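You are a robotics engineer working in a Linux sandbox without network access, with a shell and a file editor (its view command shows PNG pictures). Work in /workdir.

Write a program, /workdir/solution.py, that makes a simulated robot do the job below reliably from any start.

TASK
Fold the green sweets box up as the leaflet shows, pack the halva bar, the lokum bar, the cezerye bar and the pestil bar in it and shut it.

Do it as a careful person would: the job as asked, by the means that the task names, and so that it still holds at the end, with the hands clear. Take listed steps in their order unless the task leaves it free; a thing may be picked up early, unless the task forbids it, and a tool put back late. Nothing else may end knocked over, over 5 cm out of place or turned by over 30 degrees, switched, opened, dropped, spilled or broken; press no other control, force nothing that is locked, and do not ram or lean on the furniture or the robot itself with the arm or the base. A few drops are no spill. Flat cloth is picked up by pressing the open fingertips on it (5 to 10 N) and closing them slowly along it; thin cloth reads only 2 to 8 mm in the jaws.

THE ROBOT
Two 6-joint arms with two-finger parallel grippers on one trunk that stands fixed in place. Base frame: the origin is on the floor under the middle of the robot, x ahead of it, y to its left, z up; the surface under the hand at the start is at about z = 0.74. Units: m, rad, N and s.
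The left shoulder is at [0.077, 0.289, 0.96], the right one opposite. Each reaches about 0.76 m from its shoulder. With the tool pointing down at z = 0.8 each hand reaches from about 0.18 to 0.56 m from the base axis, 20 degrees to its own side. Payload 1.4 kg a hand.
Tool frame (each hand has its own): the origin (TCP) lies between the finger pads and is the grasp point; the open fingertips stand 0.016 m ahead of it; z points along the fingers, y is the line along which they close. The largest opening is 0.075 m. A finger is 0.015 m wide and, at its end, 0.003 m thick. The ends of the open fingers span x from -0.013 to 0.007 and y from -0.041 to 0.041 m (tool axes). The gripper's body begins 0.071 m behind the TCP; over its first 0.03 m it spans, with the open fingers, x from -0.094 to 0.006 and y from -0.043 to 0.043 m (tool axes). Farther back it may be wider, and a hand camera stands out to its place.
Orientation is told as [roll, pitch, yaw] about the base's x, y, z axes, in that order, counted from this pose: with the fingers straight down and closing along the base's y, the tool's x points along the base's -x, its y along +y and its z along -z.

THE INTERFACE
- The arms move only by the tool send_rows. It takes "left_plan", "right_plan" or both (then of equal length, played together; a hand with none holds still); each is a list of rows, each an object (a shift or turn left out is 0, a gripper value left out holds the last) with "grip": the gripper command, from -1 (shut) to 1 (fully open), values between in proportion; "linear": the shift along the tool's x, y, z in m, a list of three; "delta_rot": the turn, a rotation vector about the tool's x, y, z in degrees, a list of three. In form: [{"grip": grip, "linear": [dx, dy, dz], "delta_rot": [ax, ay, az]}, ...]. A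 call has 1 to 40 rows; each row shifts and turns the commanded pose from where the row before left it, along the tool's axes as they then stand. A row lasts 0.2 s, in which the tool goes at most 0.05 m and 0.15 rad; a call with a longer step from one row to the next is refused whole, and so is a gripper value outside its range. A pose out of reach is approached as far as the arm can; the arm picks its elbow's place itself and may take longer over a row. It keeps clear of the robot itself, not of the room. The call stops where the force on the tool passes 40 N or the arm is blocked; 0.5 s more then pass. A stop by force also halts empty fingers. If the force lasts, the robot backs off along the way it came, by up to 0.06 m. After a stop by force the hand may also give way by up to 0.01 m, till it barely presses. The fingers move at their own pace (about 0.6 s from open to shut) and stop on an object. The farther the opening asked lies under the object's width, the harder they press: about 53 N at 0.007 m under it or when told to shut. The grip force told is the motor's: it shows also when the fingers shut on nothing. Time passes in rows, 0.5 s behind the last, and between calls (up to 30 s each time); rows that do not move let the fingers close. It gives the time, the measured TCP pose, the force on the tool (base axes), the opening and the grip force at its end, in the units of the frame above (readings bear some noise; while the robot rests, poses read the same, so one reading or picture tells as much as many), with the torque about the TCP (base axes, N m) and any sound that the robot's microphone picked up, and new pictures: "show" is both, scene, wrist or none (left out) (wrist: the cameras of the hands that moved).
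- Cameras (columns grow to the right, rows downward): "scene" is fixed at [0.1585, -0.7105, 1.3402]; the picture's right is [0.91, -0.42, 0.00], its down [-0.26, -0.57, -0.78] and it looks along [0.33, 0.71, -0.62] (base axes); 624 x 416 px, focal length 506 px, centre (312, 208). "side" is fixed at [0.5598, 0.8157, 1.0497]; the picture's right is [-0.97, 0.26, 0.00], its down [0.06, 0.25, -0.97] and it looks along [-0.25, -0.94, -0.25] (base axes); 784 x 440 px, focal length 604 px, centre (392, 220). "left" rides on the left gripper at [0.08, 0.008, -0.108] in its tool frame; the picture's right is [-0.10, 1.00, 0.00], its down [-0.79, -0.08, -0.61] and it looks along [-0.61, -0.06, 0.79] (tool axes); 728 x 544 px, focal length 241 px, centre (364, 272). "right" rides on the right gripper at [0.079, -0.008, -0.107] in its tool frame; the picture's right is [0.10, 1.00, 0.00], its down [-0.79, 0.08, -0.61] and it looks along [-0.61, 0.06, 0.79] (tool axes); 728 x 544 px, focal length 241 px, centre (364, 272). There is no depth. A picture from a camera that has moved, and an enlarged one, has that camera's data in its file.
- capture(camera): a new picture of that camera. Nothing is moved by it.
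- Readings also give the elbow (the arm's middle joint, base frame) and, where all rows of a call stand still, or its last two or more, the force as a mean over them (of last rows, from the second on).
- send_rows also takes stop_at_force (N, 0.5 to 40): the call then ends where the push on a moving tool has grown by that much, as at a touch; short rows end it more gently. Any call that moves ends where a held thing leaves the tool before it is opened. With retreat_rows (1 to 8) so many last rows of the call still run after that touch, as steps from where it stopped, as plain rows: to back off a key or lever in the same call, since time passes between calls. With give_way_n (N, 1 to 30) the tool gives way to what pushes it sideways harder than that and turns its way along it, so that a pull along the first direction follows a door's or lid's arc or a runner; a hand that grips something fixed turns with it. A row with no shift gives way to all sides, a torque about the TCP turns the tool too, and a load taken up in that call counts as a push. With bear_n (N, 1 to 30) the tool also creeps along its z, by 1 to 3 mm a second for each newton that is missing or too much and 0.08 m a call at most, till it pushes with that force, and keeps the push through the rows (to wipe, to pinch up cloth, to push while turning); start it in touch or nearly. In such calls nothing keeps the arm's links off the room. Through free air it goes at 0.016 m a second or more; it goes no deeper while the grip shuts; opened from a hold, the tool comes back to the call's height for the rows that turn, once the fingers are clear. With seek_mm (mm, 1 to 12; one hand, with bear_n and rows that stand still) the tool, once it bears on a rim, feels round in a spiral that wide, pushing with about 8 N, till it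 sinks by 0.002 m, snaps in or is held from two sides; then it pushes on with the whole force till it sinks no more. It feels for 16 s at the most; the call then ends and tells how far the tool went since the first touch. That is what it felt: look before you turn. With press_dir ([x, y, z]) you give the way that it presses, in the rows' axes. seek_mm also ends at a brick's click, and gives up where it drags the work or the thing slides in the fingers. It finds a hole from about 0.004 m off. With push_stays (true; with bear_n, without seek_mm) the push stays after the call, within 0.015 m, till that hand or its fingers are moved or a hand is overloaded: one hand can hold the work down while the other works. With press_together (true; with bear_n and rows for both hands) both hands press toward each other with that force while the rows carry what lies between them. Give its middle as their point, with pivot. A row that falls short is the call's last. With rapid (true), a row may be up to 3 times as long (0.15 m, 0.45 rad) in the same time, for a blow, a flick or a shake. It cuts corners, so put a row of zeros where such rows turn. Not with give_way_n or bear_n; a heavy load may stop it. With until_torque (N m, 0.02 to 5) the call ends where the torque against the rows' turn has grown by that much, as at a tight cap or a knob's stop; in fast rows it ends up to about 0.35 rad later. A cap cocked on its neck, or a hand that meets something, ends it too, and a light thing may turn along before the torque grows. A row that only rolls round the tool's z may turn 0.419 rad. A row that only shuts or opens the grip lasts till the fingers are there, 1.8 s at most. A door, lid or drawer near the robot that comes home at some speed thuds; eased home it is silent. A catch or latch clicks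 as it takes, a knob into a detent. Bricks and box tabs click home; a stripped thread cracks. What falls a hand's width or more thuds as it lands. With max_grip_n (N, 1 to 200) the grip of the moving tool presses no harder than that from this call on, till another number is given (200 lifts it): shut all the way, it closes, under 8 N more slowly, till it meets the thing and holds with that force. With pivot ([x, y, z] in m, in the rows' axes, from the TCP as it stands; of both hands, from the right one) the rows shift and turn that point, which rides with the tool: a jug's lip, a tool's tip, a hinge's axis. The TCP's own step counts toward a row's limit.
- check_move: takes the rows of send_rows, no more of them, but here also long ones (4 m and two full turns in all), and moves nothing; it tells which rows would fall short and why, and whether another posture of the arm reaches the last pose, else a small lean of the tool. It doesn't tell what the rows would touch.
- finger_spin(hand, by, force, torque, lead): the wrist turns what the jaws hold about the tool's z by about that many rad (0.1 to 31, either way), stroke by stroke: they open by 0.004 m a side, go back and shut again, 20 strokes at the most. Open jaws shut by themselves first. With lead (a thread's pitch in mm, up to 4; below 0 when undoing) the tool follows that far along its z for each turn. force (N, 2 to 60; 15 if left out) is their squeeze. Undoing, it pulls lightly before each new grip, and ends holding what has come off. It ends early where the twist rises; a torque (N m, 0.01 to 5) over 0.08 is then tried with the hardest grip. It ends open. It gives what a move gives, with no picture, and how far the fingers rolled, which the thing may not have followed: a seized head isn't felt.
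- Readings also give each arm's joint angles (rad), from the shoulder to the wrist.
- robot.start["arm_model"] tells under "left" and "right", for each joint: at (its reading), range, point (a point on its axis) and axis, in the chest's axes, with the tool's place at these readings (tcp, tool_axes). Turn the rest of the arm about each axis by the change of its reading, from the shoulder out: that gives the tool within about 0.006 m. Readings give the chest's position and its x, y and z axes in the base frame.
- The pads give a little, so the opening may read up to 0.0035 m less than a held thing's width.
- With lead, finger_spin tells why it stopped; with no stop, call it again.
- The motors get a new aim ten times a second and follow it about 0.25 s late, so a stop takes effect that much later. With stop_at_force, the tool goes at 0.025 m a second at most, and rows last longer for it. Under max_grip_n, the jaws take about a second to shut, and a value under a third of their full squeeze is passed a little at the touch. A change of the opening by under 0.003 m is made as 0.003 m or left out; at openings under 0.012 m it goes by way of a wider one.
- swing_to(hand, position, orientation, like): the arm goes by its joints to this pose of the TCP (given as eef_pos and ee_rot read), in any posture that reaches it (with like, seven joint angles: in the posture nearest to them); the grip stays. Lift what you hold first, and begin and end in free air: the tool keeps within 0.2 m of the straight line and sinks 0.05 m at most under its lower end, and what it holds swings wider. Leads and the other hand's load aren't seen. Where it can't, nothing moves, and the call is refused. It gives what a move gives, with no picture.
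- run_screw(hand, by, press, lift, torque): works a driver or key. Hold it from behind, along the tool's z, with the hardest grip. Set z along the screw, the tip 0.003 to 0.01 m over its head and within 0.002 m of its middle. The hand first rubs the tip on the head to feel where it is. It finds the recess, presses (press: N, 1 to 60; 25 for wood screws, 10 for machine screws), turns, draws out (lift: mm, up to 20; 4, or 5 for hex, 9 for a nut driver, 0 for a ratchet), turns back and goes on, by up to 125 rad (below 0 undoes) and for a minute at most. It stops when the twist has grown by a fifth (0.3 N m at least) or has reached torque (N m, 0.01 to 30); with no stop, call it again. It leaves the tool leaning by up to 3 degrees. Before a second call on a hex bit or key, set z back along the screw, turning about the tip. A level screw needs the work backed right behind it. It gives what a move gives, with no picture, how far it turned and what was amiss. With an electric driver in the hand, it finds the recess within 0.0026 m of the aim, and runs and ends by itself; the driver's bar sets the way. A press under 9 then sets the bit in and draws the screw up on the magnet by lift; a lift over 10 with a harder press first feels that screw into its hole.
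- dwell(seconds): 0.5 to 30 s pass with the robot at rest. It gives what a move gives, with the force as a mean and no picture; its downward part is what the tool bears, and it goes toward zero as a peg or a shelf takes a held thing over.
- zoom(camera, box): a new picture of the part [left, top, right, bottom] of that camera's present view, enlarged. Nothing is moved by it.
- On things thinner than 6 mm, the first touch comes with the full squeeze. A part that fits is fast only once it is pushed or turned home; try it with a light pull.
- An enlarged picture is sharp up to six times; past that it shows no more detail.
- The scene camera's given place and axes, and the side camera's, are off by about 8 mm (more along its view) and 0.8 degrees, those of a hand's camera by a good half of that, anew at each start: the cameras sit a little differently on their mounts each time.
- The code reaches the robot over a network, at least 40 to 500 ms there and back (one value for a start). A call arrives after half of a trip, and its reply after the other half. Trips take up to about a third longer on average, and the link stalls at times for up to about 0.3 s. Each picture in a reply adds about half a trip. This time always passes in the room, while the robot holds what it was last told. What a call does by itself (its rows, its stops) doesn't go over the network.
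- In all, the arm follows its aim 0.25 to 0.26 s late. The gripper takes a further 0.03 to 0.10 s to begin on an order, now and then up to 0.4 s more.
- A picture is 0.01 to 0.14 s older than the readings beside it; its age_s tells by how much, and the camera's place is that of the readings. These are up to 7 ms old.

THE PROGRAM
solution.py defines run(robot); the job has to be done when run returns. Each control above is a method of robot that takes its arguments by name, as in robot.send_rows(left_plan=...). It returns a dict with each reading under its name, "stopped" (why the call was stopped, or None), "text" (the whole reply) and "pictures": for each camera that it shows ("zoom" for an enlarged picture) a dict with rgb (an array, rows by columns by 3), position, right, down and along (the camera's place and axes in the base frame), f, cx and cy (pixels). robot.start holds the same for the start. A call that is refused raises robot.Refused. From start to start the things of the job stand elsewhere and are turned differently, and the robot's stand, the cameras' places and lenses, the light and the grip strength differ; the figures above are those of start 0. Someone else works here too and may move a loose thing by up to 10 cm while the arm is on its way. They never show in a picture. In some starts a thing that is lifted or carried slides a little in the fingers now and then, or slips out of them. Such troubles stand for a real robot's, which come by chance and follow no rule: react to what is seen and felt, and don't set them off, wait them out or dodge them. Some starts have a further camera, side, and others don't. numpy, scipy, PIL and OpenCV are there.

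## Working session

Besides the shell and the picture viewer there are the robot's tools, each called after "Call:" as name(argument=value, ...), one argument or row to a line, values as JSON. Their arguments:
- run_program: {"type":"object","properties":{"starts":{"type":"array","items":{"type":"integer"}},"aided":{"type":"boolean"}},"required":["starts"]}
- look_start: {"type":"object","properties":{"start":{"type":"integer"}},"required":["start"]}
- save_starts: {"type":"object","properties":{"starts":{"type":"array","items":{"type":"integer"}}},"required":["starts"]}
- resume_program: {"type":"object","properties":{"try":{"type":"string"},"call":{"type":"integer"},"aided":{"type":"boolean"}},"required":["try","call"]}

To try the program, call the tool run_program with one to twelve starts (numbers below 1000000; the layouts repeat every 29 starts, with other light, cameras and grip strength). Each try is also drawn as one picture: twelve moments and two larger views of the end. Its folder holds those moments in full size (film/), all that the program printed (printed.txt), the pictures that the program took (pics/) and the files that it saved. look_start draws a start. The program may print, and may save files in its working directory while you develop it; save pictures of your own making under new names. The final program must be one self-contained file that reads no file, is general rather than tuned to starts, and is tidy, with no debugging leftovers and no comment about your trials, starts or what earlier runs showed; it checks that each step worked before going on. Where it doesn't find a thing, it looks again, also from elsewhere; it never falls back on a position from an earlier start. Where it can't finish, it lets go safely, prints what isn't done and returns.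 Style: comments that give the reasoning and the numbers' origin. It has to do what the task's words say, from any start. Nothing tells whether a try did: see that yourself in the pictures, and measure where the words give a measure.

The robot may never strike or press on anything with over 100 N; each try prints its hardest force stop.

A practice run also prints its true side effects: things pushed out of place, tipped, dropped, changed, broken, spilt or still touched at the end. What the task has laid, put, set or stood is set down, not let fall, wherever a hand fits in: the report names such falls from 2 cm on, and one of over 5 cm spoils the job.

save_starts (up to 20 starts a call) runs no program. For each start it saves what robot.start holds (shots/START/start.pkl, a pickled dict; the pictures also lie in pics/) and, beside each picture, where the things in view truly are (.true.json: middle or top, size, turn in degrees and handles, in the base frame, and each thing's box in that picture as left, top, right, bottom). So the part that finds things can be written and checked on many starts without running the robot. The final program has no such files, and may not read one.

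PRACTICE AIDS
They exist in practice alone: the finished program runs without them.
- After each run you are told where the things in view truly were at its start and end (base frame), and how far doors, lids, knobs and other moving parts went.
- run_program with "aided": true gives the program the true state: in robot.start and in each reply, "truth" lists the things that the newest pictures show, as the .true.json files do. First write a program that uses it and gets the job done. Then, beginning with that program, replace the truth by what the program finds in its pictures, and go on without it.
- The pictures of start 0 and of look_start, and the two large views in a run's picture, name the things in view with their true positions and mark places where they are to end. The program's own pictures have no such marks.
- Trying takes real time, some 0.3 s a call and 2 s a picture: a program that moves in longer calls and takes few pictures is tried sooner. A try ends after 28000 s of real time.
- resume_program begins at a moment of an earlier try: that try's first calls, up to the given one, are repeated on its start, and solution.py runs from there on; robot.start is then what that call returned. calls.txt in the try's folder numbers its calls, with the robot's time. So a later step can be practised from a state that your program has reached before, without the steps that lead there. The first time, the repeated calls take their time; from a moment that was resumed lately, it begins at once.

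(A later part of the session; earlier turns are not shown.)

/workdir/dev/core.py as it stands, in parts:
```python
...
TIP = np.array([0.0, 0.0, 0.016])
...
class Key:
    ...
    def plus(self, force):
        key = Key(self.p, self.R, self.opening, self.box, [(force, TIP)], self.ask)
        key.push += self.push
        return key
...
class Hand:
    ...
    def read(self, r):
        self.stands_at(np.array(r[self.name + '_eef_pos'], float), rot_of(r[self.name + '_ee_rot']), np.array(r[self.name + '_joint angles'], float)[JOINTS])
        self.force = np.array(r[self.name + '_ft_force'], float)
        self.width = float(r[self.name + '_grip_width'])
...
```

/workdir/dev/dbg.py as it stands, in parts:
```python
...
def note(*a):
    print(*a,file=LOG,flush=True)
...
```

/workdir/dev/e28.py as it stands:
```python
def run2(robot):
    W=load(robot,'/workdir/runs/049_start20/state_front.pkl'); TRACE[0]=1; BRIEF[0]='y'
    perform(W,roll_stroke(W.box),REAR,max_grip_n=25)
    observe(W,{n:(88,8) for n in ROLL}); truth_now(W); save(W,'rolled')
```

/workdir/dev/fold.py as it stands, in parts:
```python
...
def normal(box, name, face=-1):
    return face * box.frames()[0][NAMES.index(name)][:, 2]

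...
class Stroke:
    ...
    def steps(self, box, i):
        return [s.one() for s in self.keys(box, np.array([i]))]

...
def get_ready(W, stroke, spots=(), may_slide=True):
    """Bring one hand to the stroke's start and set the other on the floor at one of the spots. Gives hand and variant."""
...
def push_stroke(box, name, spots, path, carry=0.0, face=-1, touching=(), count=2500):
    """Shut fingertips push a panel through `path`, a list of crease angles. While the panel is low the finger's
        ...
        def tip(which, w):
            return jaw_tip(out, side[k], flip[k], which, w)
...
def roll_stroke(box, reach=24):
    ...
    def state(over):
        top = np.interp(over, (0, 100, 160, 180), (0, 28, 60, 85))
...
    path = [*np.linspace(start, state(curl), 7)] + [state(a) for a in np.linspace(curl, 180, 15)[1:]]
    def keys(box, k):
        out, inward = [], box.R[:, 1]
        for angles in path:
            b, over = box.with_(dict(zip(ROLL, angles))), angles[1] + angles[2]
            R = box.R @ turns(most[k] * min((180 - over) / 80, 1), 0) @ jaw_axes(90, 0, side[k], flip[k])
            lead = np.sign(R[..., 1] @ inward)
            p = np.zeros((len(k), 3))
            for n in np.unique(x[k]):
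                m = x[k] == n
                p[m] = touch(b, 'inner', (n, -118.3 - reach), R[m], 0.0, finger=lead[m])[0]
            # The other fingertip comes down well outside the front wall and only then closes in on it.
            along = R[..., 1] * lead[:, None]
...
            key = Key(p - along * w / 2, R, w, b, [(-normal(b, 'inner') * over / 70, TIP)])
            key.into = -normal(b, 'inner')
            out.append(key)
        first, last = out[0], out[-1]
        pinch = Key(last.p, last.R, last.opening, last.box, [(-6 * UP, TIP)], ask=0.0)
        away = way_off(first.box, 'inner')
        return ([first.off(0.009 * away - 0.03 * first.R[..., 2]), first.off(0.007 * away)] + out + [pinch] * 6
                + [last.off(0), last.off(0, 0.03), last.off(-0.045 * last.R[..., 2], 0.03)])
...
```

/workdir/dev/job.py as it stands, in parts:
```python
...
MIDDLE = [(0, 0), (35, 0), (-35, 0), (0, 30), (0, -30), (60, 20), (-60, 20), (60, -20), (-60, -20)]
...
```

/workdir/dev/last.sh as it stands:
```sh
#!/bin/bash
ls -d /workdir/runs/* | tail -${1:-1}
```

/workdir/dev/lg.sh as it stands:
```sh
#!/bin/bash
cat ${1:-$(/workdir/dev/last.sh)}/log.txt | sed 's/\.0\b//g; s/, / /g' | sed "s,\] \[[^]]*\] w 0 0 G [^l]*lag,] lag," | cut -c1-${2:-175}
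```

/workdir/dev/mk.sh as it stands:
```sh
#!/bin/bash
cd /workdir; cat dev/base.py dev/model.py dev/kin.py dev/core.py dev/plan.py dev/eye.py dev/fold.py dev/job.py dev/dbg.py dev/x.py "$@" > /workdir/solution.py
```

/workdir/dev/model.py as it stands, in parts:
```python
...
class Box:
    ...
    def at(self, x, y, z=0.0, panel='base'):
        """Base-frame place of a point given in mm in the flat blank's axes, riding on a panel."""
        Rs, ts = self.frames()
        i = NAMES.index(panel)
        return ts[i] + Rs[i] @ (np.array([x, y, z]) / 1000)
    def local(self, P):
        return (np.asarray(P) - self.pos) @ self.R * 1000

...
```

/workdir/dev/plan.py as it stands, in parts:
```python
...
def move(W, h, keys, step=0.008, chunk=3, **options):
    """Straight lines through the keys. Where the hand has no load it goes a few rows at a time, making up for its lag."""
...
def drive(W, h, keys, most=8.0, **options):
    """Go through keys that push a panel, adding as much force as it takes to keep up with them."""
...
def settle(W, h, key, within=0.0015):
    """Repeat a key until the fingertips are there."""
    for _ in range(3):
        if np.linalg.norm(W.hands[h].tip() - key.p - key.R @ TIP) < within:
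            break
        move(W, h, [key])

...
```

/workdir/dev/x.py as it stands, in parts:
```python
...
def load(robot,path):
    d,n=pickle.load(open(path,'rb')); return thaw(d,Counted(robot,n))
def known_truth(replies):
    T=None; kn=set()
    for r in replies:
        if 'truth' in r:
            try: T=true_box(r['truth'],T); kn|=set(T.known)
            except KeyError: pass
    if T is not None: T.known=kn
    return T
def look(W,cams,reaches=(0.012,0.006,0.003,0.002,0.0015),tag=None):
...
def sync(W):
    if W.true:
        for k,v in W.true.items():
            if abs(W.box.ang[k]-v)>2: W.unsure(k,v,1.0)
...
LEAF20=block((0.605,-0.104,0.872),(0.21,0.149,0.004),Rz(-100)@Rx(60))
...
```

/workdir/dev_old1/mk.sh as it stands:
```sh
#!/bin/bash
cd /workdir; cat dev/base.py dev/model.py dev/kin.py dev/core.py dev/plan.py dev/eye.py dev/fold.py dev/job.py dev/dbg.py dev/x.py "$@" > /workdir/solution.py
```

Call:
resume_program(
  try="043_start20",
  call=376,
  aided=true,
)

```text
start 20: the program ran to its end; ended at 1049 s after 221 calls; force stops 0; side effects: gb box lid is still touched; picture: runs/051_start20/film.png
truly, at the start (base frame, m): green sweets box middle [0.354, -0.071, 0.741], turned 0.0 degrees; halva bar middle [0.273, 0.258, 0.749], turned -1.0 degrees; green sweets box inside top [0.354, -0.069, 0.743], turned 0.0 degrees; lokum bar middle [0.446, 0.293, 0.749], turned 77.0 degrees; cezerye bar middle [0.25, -0.302, 0.749], turned -4.0 degrees; pestil bar middle [0.401, -0.289, 0.749], turned -174.0 degrees; green sweets box inner wall middle [0.354, -0.212, 0.741], turned to 0.0 degrees (shut 90.0, open 0.0); green sweets box wall top middle [0.354, -0.186, 0.741], turned to -0.0 degrees (shut 90.0, open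 0.0); green sweets box front wall middle [0.354, -0.16, 0.741], turned to -0.0 degrees (shut 90.0, open 0.0); green sweets box left front ear middle [0.235, -0.163, 0.741], turned to -0.0 degrees (shut 90.0, open 0.0); green sweets box left lid wing middle [0.245, 0.105, 0.741], turned to 0.0 degrees (shut 90.0, open 0.0); green sweets box left back ear middle [0.235, 0.018, 0.741], turned to 0.0 degrees (shut 90.0, open 0.0); green sweets box lid middle [0.354, 0.102, 0.741], turned to -0.0 degrees (shut 90.0, open 0.0); green sweets box back wall middle [0.354, 0.018, 0.741], turned to -0.0 degrees (shut 90.0, open 0.0); green sweets box right front ear middle [0.473, -0.163, 0.741], turned to -0.0 degrees (shut 90.0, open 0.0); green sweets box left side middle [0.235, -0.071, 0.741], turned to 0.0 degrees (shut 90.0, open 0.0)
truly, at the end (base frame, m): green sweets box middle [0.399, -0.051, 0.742], turned -16.0 degrees; halva bar middle [0.273, 0.258, 0.749], turned -1.0 degrees; lokum bar middle [0.446, 0.293, 0.749], turned 77.0 degrees; cezerye bar middle [0.25, -0.302, 0.749], turned -4.0 degrees; pestil bar middle [0.401, -0.289, 0.749], turned -174.0 degrees; green sweets box lid middle [0.446, 0.115, 0.741], turned to 0.0 degrees (shut 90.0, open 0.0); green sweets box lid flap middle [0.466, 0.184, 0.756], turned to 53.3 degrees (shut 90.0, open 0.0); green sweets box back wall middle [0.423, 0.034, 0.741], turned to -0.0 degrees (shut 90.0, open 0.0); green sweets box left lid wing middle [0.343, 0.148, 0.742], turned to 0.3 degrees (shut 90.0, open 0.0); green sweets box right lid wing middle [0.552, 0.088, 0.742], turned to 0.1 degrees (shut 90.0, open 0.0); green sweets box left back ear middle [0.342, 0.037, 0.77], turned to 76.5 degrees (shut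 90.0, open 0.0); green sweets box right back ear middle [0.496, -0.009, 0.772], turned to 78.9 degrees (shut 90.0, open 0.0); green sweets box left side middle [0.3, -0.023, 0.763], turned to 75.0 degrees (shut 90.0, open 0.0); green sweets box right side middle [0.5, -0.081, 0.762], turned to 67.1 degrees (shut 90.0, open 0.0); green sweets box left front ear middle [0.307, -0.097, 0.77], turned to 77.7 degrees (shut 90.0, open 0.0); green sweets box right front ear middle [0.456, -0.14, 0.773], turned to 77.5 degrees (shut 90.0, open 0.0)
truly, parts that move: green sweets box inner wall turns from 90 (shut) to 0 (open) degrees: 0 at the start, 0 to 0 on the way, 0 at the end; green sweets box wall top turns from 90 (shut) to 0 (open) degrees: -0 at the start, -0 to -0 on the way, -0 at the end; green sweets box front wall turns from 90 (shut) to 0 (open) degrees: -0 at the start, -0 to 0.2 on the way, 0 at the end; green sweets box left front ear turns from 90 (shut) to 0 (open) degrees: -0 at the start, -0 to 78 on the way, 77.7 at the end; green sweets box left lid wing turns from 90 (shut) to 0 (open) degrees: 0 at the start, 0 to 0.3 on the way, 0.3 at the end; green sweets box left back ear turns from 90 (shut) to 0 (open) degrees: 0 at the start, 0 to 76.7 on the way, 76.5 at the end; green sweets box lid turns from 90 (shut) to 0 (open) degrees: -0 at the start, -0 to -0 on the way, 0 at the end; green sweets box back wall turns from 90 (shut) to 0 (open) degrees: -0 at the start, -0 to -0 on the way, -0 at the end
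```

```bash
cd /workdir; dev/lg.sh $(dev/last.sh) 200 | grep -v '^look\|now'
```

```text
READY left 409 1.01
HOLD side- peak [92] kept [75.1 75.1 75.1]
HOLD side- peak [92 92.1] kept [75.1 75.1 75.1]
HOLD side- peak [92.1 92.1 92.1] kept [75.1 75.1 75.1]
SCOOP flap
READY left 9 1.14
SCOOP flap
READY left 9 1.14
READY left 911 0.87
HOLD flap peak [99.6] kept [52.4 52.4 52.4]
HOLD flap peak [92.4] kept [52.4 52.4 52.4]
HOLD flap peak [89.8 91.8] kept [52.4 52.4 52.4]
HOLD flap peak [90.7 93.6 94.8] kept [53.4 53.4 53.3]
```

```bash
cd /workdir; python3 - <<'E'
s=open('dev/fold.py').read()
s=s.replace("return np.interp(over, (100, 170), (84, 90)), top, over - top","return np.interp(over, (100, 130, 152, 175), (73, 80, 87, 90)), top, over - top")
s=s.replace("""            gap = ((p + R @ TIP - box.at(0, -68.1)) @ inward / (along @ inward)).max() + np.interp(over, (110, 170), (0.014, 0))
            w = max(gap, 0.03 if over < 90 else 0.0098)""","""            outward = normal(b, 'front')
            gap = ((b.at(0, -90, -1.5, 'front') - p - R @ TIP) @ outward / -(along @ outward)).max() + np.interp(over, (95, 135), (0.012, 0))
            w = gap if over > 90 else np.clip(gap, 0.03, 0.05)""")
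open('dev/fold.py','w').write(s)
E
dev/mk.sh dev/e28.py
```

```text
(no output)
```

Call:
resume_program(
  try="049_start20",
  call=462,
  aided=true,
)

```text
start 20: the program ran to its end; ended at 584 s after 83 calls; force stops 0; side effects: gb box is still touched; gb box inner is still touched; picture: runs/052_start20/film.png
truly, at the start (base frame, m): green sweets box middle [0.354, -0.071, 0.741], turned 0.0 degrees; halva bar middle [0.273, 0.258, 0.749], turned -1.0 degrees; green sweets box inside top [0.354, -0.069, 0.743], turned 0.0 degrees; lokum bar middle [0.446, 0.293, 0.749], turned 77.0 degrees; cezerye bar middle [0.25, -0.302, 0.749], turned -4.0 degrees; pestil bar middle [0.401, -0.289, 0.749], turned -174.0 degrees; green sweets box inner wall middle [0.354, -0.212, 0.741], turned to 0.0 degrees (shut 90.0, open 0.0); green sweets box wall top middle [0.354, -0.186, 0.741], turned to -0.0 degrees (shut 90.0, open 0.0); green sweets box front wall middle [0.354, -0.16, 0.741], turned to -0.0 degrees (shut 90.0, open 0.0); green sweets box left front ear middle [0.235, -0.163, 0.741], turned to -0.0 degrees (shut 90.0, open 0.0); green sweets box left lid wing middle [0.245, 0.105, 0.741], turned to 0.0 degrees (shut 90.0, open 0.0); green sweets box left back ear middle [0.235, 0.018, 0.741], turned to 0.0 degrees (shut 90.0, open 0.0); green sweets box lid middle [0.354, 0.102, 0.741], turned to -0.0 degrees (shut 90.0, open 0.0); green sweets box back wall middle [0.354, 0.018, 0.741], turned to -0.0 degrees (shut 90.0, open 0.0); green sweets box right front ear middle [0.473, -0.163, 0.741], turned to -0.0 degrees (shut 90.0, open 0.0); green sweets box left side middle [0.235, -0.071, 0.741], turned to 0.0 degrees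 (shut 90.0, open 0.0)
truly, at the end (base frame, m): green sweets box middle [0.396, -0.059, 0.741], turned -16.0 degrees; halva bar middle [0.273, 0.258, 0.749], turned -1.0 degrees; green sweets box inside top [0.397, -0.057, 0.743], turned -16.0 degrees; lokum bar middle [0.446, 0.293, 0.749], turned 77.0 degrees; cezerye bar middle [0.25, -0.302, 0.749], turned -4.0 degrees; pestil bar middle [0.401, -0.289, 0.749], turned -174.0 degrees; green sweets box inner wall middle [0.383, -0.105, 0.805], turned to 45.9 degrees (shut 90.0, open 0.0); green sweets box wall top middle [0.378, -0.124, 0.79], turned to 15.3 degrees (shut 90.0, open 0.0); green sweets box back wall middle [0.421, 0.027, 0.742], turned to 0.0 degrees (shut 90.0, open 0.0); green sweets box front wall middle [0.378, -0.124, 0.764], turned to 87.6 degrees (shut 90.0, open 0.0); green sweets box left back ear middle [0.34, 0.029, 0.769], turned to 76.6 degrees (shut 90.0, open 0.0); green sweets box left front ear middle [0.308, -0.1, 0.77], turned to 88.9 degrees (shut 90.0, open 0.0); green sweets box right back ear middle [0.489, -0.015, 0.769], turned to 79.1 degrees (shut 90.0, open 0.0); green sweets box right front ear middle [0.45, -0.14, 0.77], turned to 88.9 degrees (shut 90.0, open 0.0); green sweets box left side middle [0.298, -0.031, 0.764], turned to 76.5 degrees (shut 90.0, open 0.0); green sweets box right side middle [0.494, -0.087, 0.764], turned to 77.6 degrees (shut 90.0, open 0.0)
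truly, parts that move: green sweets box inner wall turns from 90 (shut) to 0 (open) degrees: 0 at the start, 0 to 63 on the way, 45.9 at the end; green sweets box wall top turns from 90 (shut) to 0 (open) degrees: -0 at the start, -0 to 25.3 on the way, 15.3 at the end; green sweets box front wall turns from 90 (shut) to 0 (open) degrees: -0 at the start, -0 to 95.9 on the way, 87.6 at the end; green sweets box left front ear turns from 90 (shut) to 0 (open) degrees: -0 at the start, -0 to 117.2 on the way, 88.9 at the end; green sweets box left lid wing turns from 90 (shut) to 0 (open) degrees: 0 at the start, 0 to 0 on the way, 0 at the end; green sweets box left back ear turns from 90 (shut) to 0 (open) degrees: 0 at the start, 0 to 76.7 on the way, 76.6 at the end; green sweets box lid turns from 90 (shut) to 0 (open) degrees: -0 at the start, -0 to -0 on the way, -0 at the end; green sweets box back wall turns from 90 (shut) to 0 (open) degrees: -0 at the start, -0 to -0 on the way, 0 at the end
```

```bash
cd /workdir; dev/lg.sh $(dev/last.sh) 200 | grep -v '^look\|now' | sed 's/front/f/; s/top/t/; s/inner/i/; s/side/s/g; s/fear/e/g' | tail -n +7
```

```text
 s 5 [-120 49] [-92 65] w32 lag [-1 0 1] P [-0 1 -0] f 56 i 41 [-4 -0] 0
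 s 6 [-114 50] [-84 67] w35 lag [-0 2 1] P [-1 1 -0] f 61 t 13 i 44 [-4 -0] 0
 s 7 [-106 51] [-76 68] w35 lag [-0 2 1] P [-1 1 -0] f 67 t 14 i 46 [-4 -0] 0
 s 8 [-96 51] [-66 68] w35 lag [-0 1 0] P [-1 1 -0] f 74 t 14 i 47 e+ 82 e- 83 [-4 -0] 0
 s 9 [-95 48] [-61 68] w39 lag [0 -0 -2] P [-1 1 -1] f 77 t 15 i 49 e+ 84 e- 84 [-4 -0] 0
 s 10 [-90 46] [-57 66] w39 lag [0 -2 -3] P [-1 1 -1] f 80 t 15 i 50 e+ 88 e- 87 [-4 -0] 0
 s 11 [-88 43] [-52 65] w42 lag [0 -5 -4] P [-1 1 -2] f 84 t 15 i 51 e+ 95 e- 93 [-4 -0] 0
 s 12 [-87 42] [-51 63] w42 lag [-0 -4 -6] P [-1 -0 -2] f 85 t 15 i 53 e+ 97 e- 95 [-4 -0] 0
 s 13 [-82 42] [-48 61] w39 lag [-0 -5 -8] P [-1 -1 -3] f 88 t 16 i 54 e+ 101 e- 99 [-4 -0] 0
 s 14 [-77 42] [-45 58] w37 lag [-1 -6 -9] P [-1 -2 -4] f 91 t 17 i 56 s+ 70 e+ 108 s- 72 e- 106 [-4 -0] 0
 s 15 [-71 42] [-42 56] w32 lag [-0 -8 -11] P [-1 -3 -6] f 94 t 17 i 58 s+ 72 e+ 114 s- 73 e- 111 [-4 -0] 0
 s 16 [-68 43] [-40 54] w30 lag [0 -8 -13] P [-1 -4 -7] f 96 t 18 i 59 s+ 74 e+ 117 s- 75 e- 114 [-4 -0] 0
 s 17 [-66 44] [-42 52] w26 lag [1 -6 -16] P [-1 -5 -8] f 96 t 18 i 61 s+ 75 e+ 117 s- 75 e- 115 [-4 -0] 0
 s 18 [-66 46] [-44 52] w23 lag [0 -4 -19] P [-1 -5 -8] f 96 t 18 i 62 s+ 75 e+ 118 s- 76 e- 115 [-4 -0] 0
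 s 19 [-65 47] [-45 51] w20 lag [-0 -5 -22] P [-0 -5 -8] f 96 t 19 i 63 s+ 76 e+ 118 s- 76 e- 116 [-4 -0] 0
 s 20 [-64 48] [-46 51] w18 lag [-1 -5 -25] P [-0 -5 -8] f 95 t 20 i 63 s+ 76 e+ 119 s- 77 e- 116 [-4 -0] 0
 s 21 [-63 49] [-48 51] w15 lag [-1 -5 -27] P [-0 -5 -8] f 95 t 21 i 63 s+ 77 e+ 119 s- 77 e- 117 [-4 -0] 0
 s 22 [-62 50] [-51 51] w11 lag [-1 -6 -29] P [-0 -5 -8] f 95 t 21 i 63 s+ 77 e+ 118 s- 78 e- 117 [-4 -0] 0
 s 23 [-55 51] w0 lag [-2 -8 -30] P [0 0 -6] f 95 t 24 i 60 s+ 78 e+ 116 s- 78 e- 116 [-4 -0] 0
 s 24 [-55 51] w0 lag [-2 -8 -30] P [0 0 -6] f 95 t 24 i 60 s+ 78 e+ 116 s- 78 e- 116 [-4 -0] 0
 s 25 [-55 51] w0 lag [-2 -8 -30] P [0 0 -6] f 95 t 24 i 60 s+ 78 e+ 116 s- 78 e- 116 [-4 -0] 0
 s 26 [-55 51] w0 lag [-2 -8 -30] P [0 0 -6] f 95 t 24 i 60 s+ 78 e+ 116 s- 78 e- 116 [-4 -0] 0
 s 27 [-55 51] w0 lag [-2 -8 -30] P [0 0 -6] f 95 t 24 i 60 s+ 78 e+ 116 s- 78 e- 116 [-4 -0] 0
 s 28 [-55 51] w0 lag [-2 -8 -30] P [0 0 -6] f 95 t 24 i 60 s+ 78 e+ 116 s- 78 e- 116 [-4 -0] 0
 s 29 [-58 52] [-49 52] w9 lag [-3 -9 -30] P [0 0 0] f 95 t 24 i 60 s+ 78 e+ 116 s- 78 e- 116 [-4 -0] 0
 s 30 [-76 51] [-46 52] w30 lag [-3 -1 -31] P [0 0 0] f 95 t 25 i 59 s+ 78 e+ 118 s- 78 e- 117 [-4 -0] 0
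 s 31 [-80 66] [-50 66] w30 lag [-4 2 -0] P [0 0 0] f 88 t 15 i 46 s+ 78 e+ 89 s- 77 e- 89 [-4 -0] 0
TRUE  545 f 87.6 t 15.3 i 45.9 s+ 77.6 e+ 88.9 bear+ 79.1 s- 76.5 e- 88.9 bear- 76.6 [396 -59] -16 0
SAVE rolled call 545 t 582.7
```

```bash
cd /workdir; cat > dev/e30.py <<'E'
def run2(robot):
    global HOLD
    HOLD=16.0
    W=load(robot,'/workdir/runs/037_start20/state_scooped+.pkl'); W.things['leaflet']=LEAF20; name='side+'
    a=W.box.ang[name]; up=list(np.linspace(a,136,17)); down=[125,110,95,85,75]
    st=push_stroke(W.box,name,[(131,y) for y in (0,-35,35)],[{name:x} for x in up+[144,152]+down],4)
    h,i=get_ready(W,st,MIDDLE); look(W,[h]); sync(W); ks=st.steps(W.box,i); move(W,h,ks[:2]); settle(W,h,ks[1]); H=W.hands[h]
    def ang(tag):
        T=known_truth([W.robot.zoom(camera=h,box=[164,120,564,420]),W.robot.capture(camera='scene')]); note(tag,' '.join(f'{k} {T.ang[k]:.1f}' for k in T.known if abs(T.ang[k])>0.5),W.box.local(H.tip()).round(),H.force,T.tilt)
    n=2+len(up); drive(W,h,ks[2:n]); ang('136')
    for f in (3,6,10,15):
        k=ks[n]; move(W,h,[k.plus(f*k.into)]*3); ang(f'F{f}')
    drive(W,h,ks[n+2:-2]); move(W,h,ks[-2:]); ang('kept')
E
dev/mk.sh dev/e30.py
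```

```text
(no output)
```

Call:
resume_program(
  try="037_start20",
  call=33,
  aided=true,
)

```text
start 20: the program ran to its end; ended at 95 s after 50 calls; force stops 0; side effects: gb box is still touched; picture: runs/053_start20/film.png
truly, at the start (base frame, m): green sweets box middle [0.354, -0.071, 0.741], turned 0.0 degrees; halva bar middle [0.273, 0.258, 0.749], turned -1.0 degrees; green sweets box inside top [0.354, -0.069, 0.743], turned 0.0 degrees; lokum bar middle [0.446, 0.293, 0.749], turned 77.0 degrees; cezerye bar middle [0.25, -0.302, 0.749], turned -4.0 degrees; pestil bar middle [0.401, -0.289, 0.749], turned -174.0 degrees; green sweets box inner wall middle [0.354, -0.212, 0.741], turned to 0.0 degrees (shut 90.0, open 0.0); green sweets box wall top middle [0.354, -0.186, 0.741], turned to -0.0 degrees (shut 90.0, open 0.0); green sweets box front wall middle [0.354, -0.16, 0.741], turned to -0.0 degrees (shut 90.0, open 0.0); green sweets box left front ear middle [0.235, -0.163, 0.741], turned to -0.0 degrees (shut 90.0, open 0.0); green sweets box left lid wing middle [0.245, 0.105, 0.741], turned to 0.0 degrees (shut 90.0, open 0.0); green sweets box left back ear middle [0.235, 0.018, 0.741], turned to 0.0 degrees (shut 90.0, open 0.0); green sweets box lid middle [0.354, 0.102, 0.741], turned to -0.0 degrees (shut 90.0, open 0.0); green sweets box back wall middle [0.354, 0.018, 0.741], turned to -0.0 degrees (shut 90.0, open 0.0); green sweets box right front ear middle [0.473, -0.163, 0.741], turned to -0.0 degrees (shut 90.0, open 0.0); green sweets box left side middle [0.235, -0.071, 0.741], turned to 0.0 degrees (shut 90.0, open 0.0)
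truly, at the end (base frame, m): green sweets box middle [0.349, -0.071, 0.741], turned -1.0 degrees; halva bar middle [0.273, 0.258, 0.749], turned -1.0 degrees; green sweets box inside top [0.349, -0.069, 0.743], turned -1.0 degrees; lokum bar middle [0.446, 0.293, 0.749], turned 77.0 degrees; cezerye bar middle [0.25, -0.302, 0.749], turned -4.0 degrees; pestil bar middle [0.401, -0.289, 0.749], turned -174.0 degrees; green sweets box right side middle [0.449, -0.072, 0.764], turned to 81.3 degrees (shut 90.0, open 0.0); green sweets box left side middle [0.23, -0.07, 0.742], turned to 0.0 degrees (shut 90.0, open 0.0); green sweets box back wall middle [0.35, 0.018, 0.741], turned to 0.0 degrees (shut 90.0, open 0.0); green sweets box right front ear middle [0.449, -0.164, 0.764], turned to -1.7 degrees (shut 90.0, open 0.0); green sweets box front wall middle [0.348, -0.16, 0.742], turned to 0.0 degrees (shut 90.0, open 0.0); green sweets box left back ear middle [0.231, 0.019, 0.742], turned to 0.0 degrees (shut 90.0, open 0.0); green sweets box right back ear middle [0.451, 0.016, 0.764], turned to -1.7 degrees (shut 90.0, open 0.0); green sweets box wall top middle [0.348, -0.186, 0.742], turned to -0.0 degrees (shut 90.0, open 0.0); green sweets box left front ear middle [0.229, -0.162, 0.742], turned to 0.0 degrees (shut 90.0, open 0.0); leaflet middle [0.621, -0.108, 0.873], turned -100.0 degrees
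truly, parts that move: green sweets box inner wall turns from 90 (shut) to 0 (open) degrees: 0 at the start, 0 to 0 on the way, -0 at the end; green sweets box wall top turns from 90 (shut) to 0 (open) degrees: -0 at the start, -0 to -0 on the way, -0 at the end; green sweets box front wall turns from 90 (shut) to 0 (open) degrees: -0 at the start, -0 to -0 on the way, 0 at the end; green sweets box left front ear turns from 90 (shut) to 0 (open) degrees: -0 at the start, -0 to -0 on the way, 0 at the end; green sweets box left lid wing turns from 90 (shut) to 0 (open) degrees: 0 at the start, 0 to 0 on the way, 0 at the end; green sweets box left back ear turns from 90 (shut) to 0 (open) degrees: 0 at the start, 0 to 0 on the way, 0 at the end; green sweets box lid turns from 90 (shut) to 0 (open) degrees: -0 at the start, -0 to -0 on the way, 0 at the end; green sweets box back wall turns from 90 (shut) to 0 (open) degrees: -0 at the start, -0 to -0 on the way, 0 at the end
```

```bash
cd /workdir; dev/lg.sh $(dev/last.sh) 200 | grep -v '^look\|now'
```

```text
READY right 1532 0.7
136 side+ 124 [78. -1. 31.] [ 7.8  1.5 -0.5] 0
F3 side+ 133.2 [75. -1. 27.] [7.2 1.9 1. ] 0
F6 bear+ -2.7 fear+ -2.7 side+ 135.9 [72. -2. 25.] [8.5 1.  3. ] 0
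F10 bear+ -7.5 fear+ -7.5 side+ 138.2 [69. -2. 24.] [8.8 0.4 4.7] 0
F15 bear+ -14.6 fear+ -14.6 side+ 141.5 [66. -2. 22.] [ 7.8 -0.3  6. ] 0
kept bear+ -1.7 fear+ -1.7 side+ 81.3 [122. -14.  65.] [-1.3  0.7 -3. ] 0
```

```bash
cd /workdir; ls; ls dev; wc -l dev/*.py; cat dev/mk.sh dev/lg.sh dev/last.sh
```

```text
dev
dev_old1
geo.py
pics
runs
shots
solution.py
start0
base.py
cal20.pkl
core.py
dbg.py
e1.py
e10.py
e11.py
e12.py
e13.py
e14.py
e15.py
e16.py
e17.py
e18.py
e19.py
e2.py
e20.py
e21.py
e22.py
e23.py
e24.py
e25.py
e26.py
e27.py
e28.py
e29.py
e3.py
e30.py
e4.py
e5.py
e6.py
e7.py
e8.py
e9.py
eye.py
fold.py
job.py
kin.py
last.sh
lg.sh
mk.sh
model.py
mont.py
off.py
oldfit.py
outl.py
plan.py
probe.pkl
probe2.pkl
rect.py
t1.py
t10.py
t11.py
t12.py
t2.py
t3.py
t4.py
t5.py
t6.py
t7.py
t8.py
t9.py
x.py
    12 dev/base.py
   295 dev/core.py
    27 dev/dbg.py
    16 dev/e1.py
    30 dev/e10.py
    34 dev/e11.py
    51 dev/e12.py
    31 dev/e13.py
    39 dev/e14.py
    14 dev/e15.py
     8 dev/e16.py
    18 dev/e17.py
    28 dev/e18.py
    18 dev/e19.py
    12 dev/e2.py
    31 dev/e20.py
     9 dev/e21.py
     8 dev/e22.py
     4 dev/e23.py
     9 dev/e24.py
     3 dev/e25.py
     5 dev/e26.py
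    23 dev/e27.py
     4 dev/e28.py
    19 dev/e29.py
    22 dev/e3.py
    13 dev/e30.py
    22 dev/e4.py
    14 dev/e5.py
    18 dev/e6.py
    26 dev/e7.py
    38 dev/e8.py
    35 dev/e9.py
    41 dev/eye.py
   360 dev/fold.py
    48 dev/job.py
   111 dev/kin.py
   205 dev/model.py
    14 dev/mont.py
    29 dev/off.py
    52 dev/oldfit.py
    22 dev/outl.py
   217 dev/plan.py
    24 dev/rect.py
    14 dev/t1.py
    18 dev/t10.py
    15 dev/t11.py
    19 dev/t12.py
    16 dev/t2.py
    12 dev/t3.py
    44 dev/t4.py
    11 dev/t5.py
    28 dev/t6.py
    20 dev/t7.py
    19 dev/t8.py
    24 dev/t9.py
    91 dev/x.py
  2390 total
#!/bin/bash
cd /workdir; cat dev/base.py dev/model.py dev/kin.py dev/core.py dev/plan.py dev/eye.py dev/fold.py dev/job.py dev/dbg.py dev/x.py "$@" > /workdir/solution.py
#!/bin/bash
cat ${1:-$(/workdir/dev/last.sh)}/log.txt | sed 's/\.0\b//g; s/, / /g' | sed "s,\] \[[^]]*\] w 0 0 G [^l]*lag,] lag," | cut -c1-${2:-175}
#!/bin/bash
ls -d /workdir/runs/* | tail -${1:-1}
```

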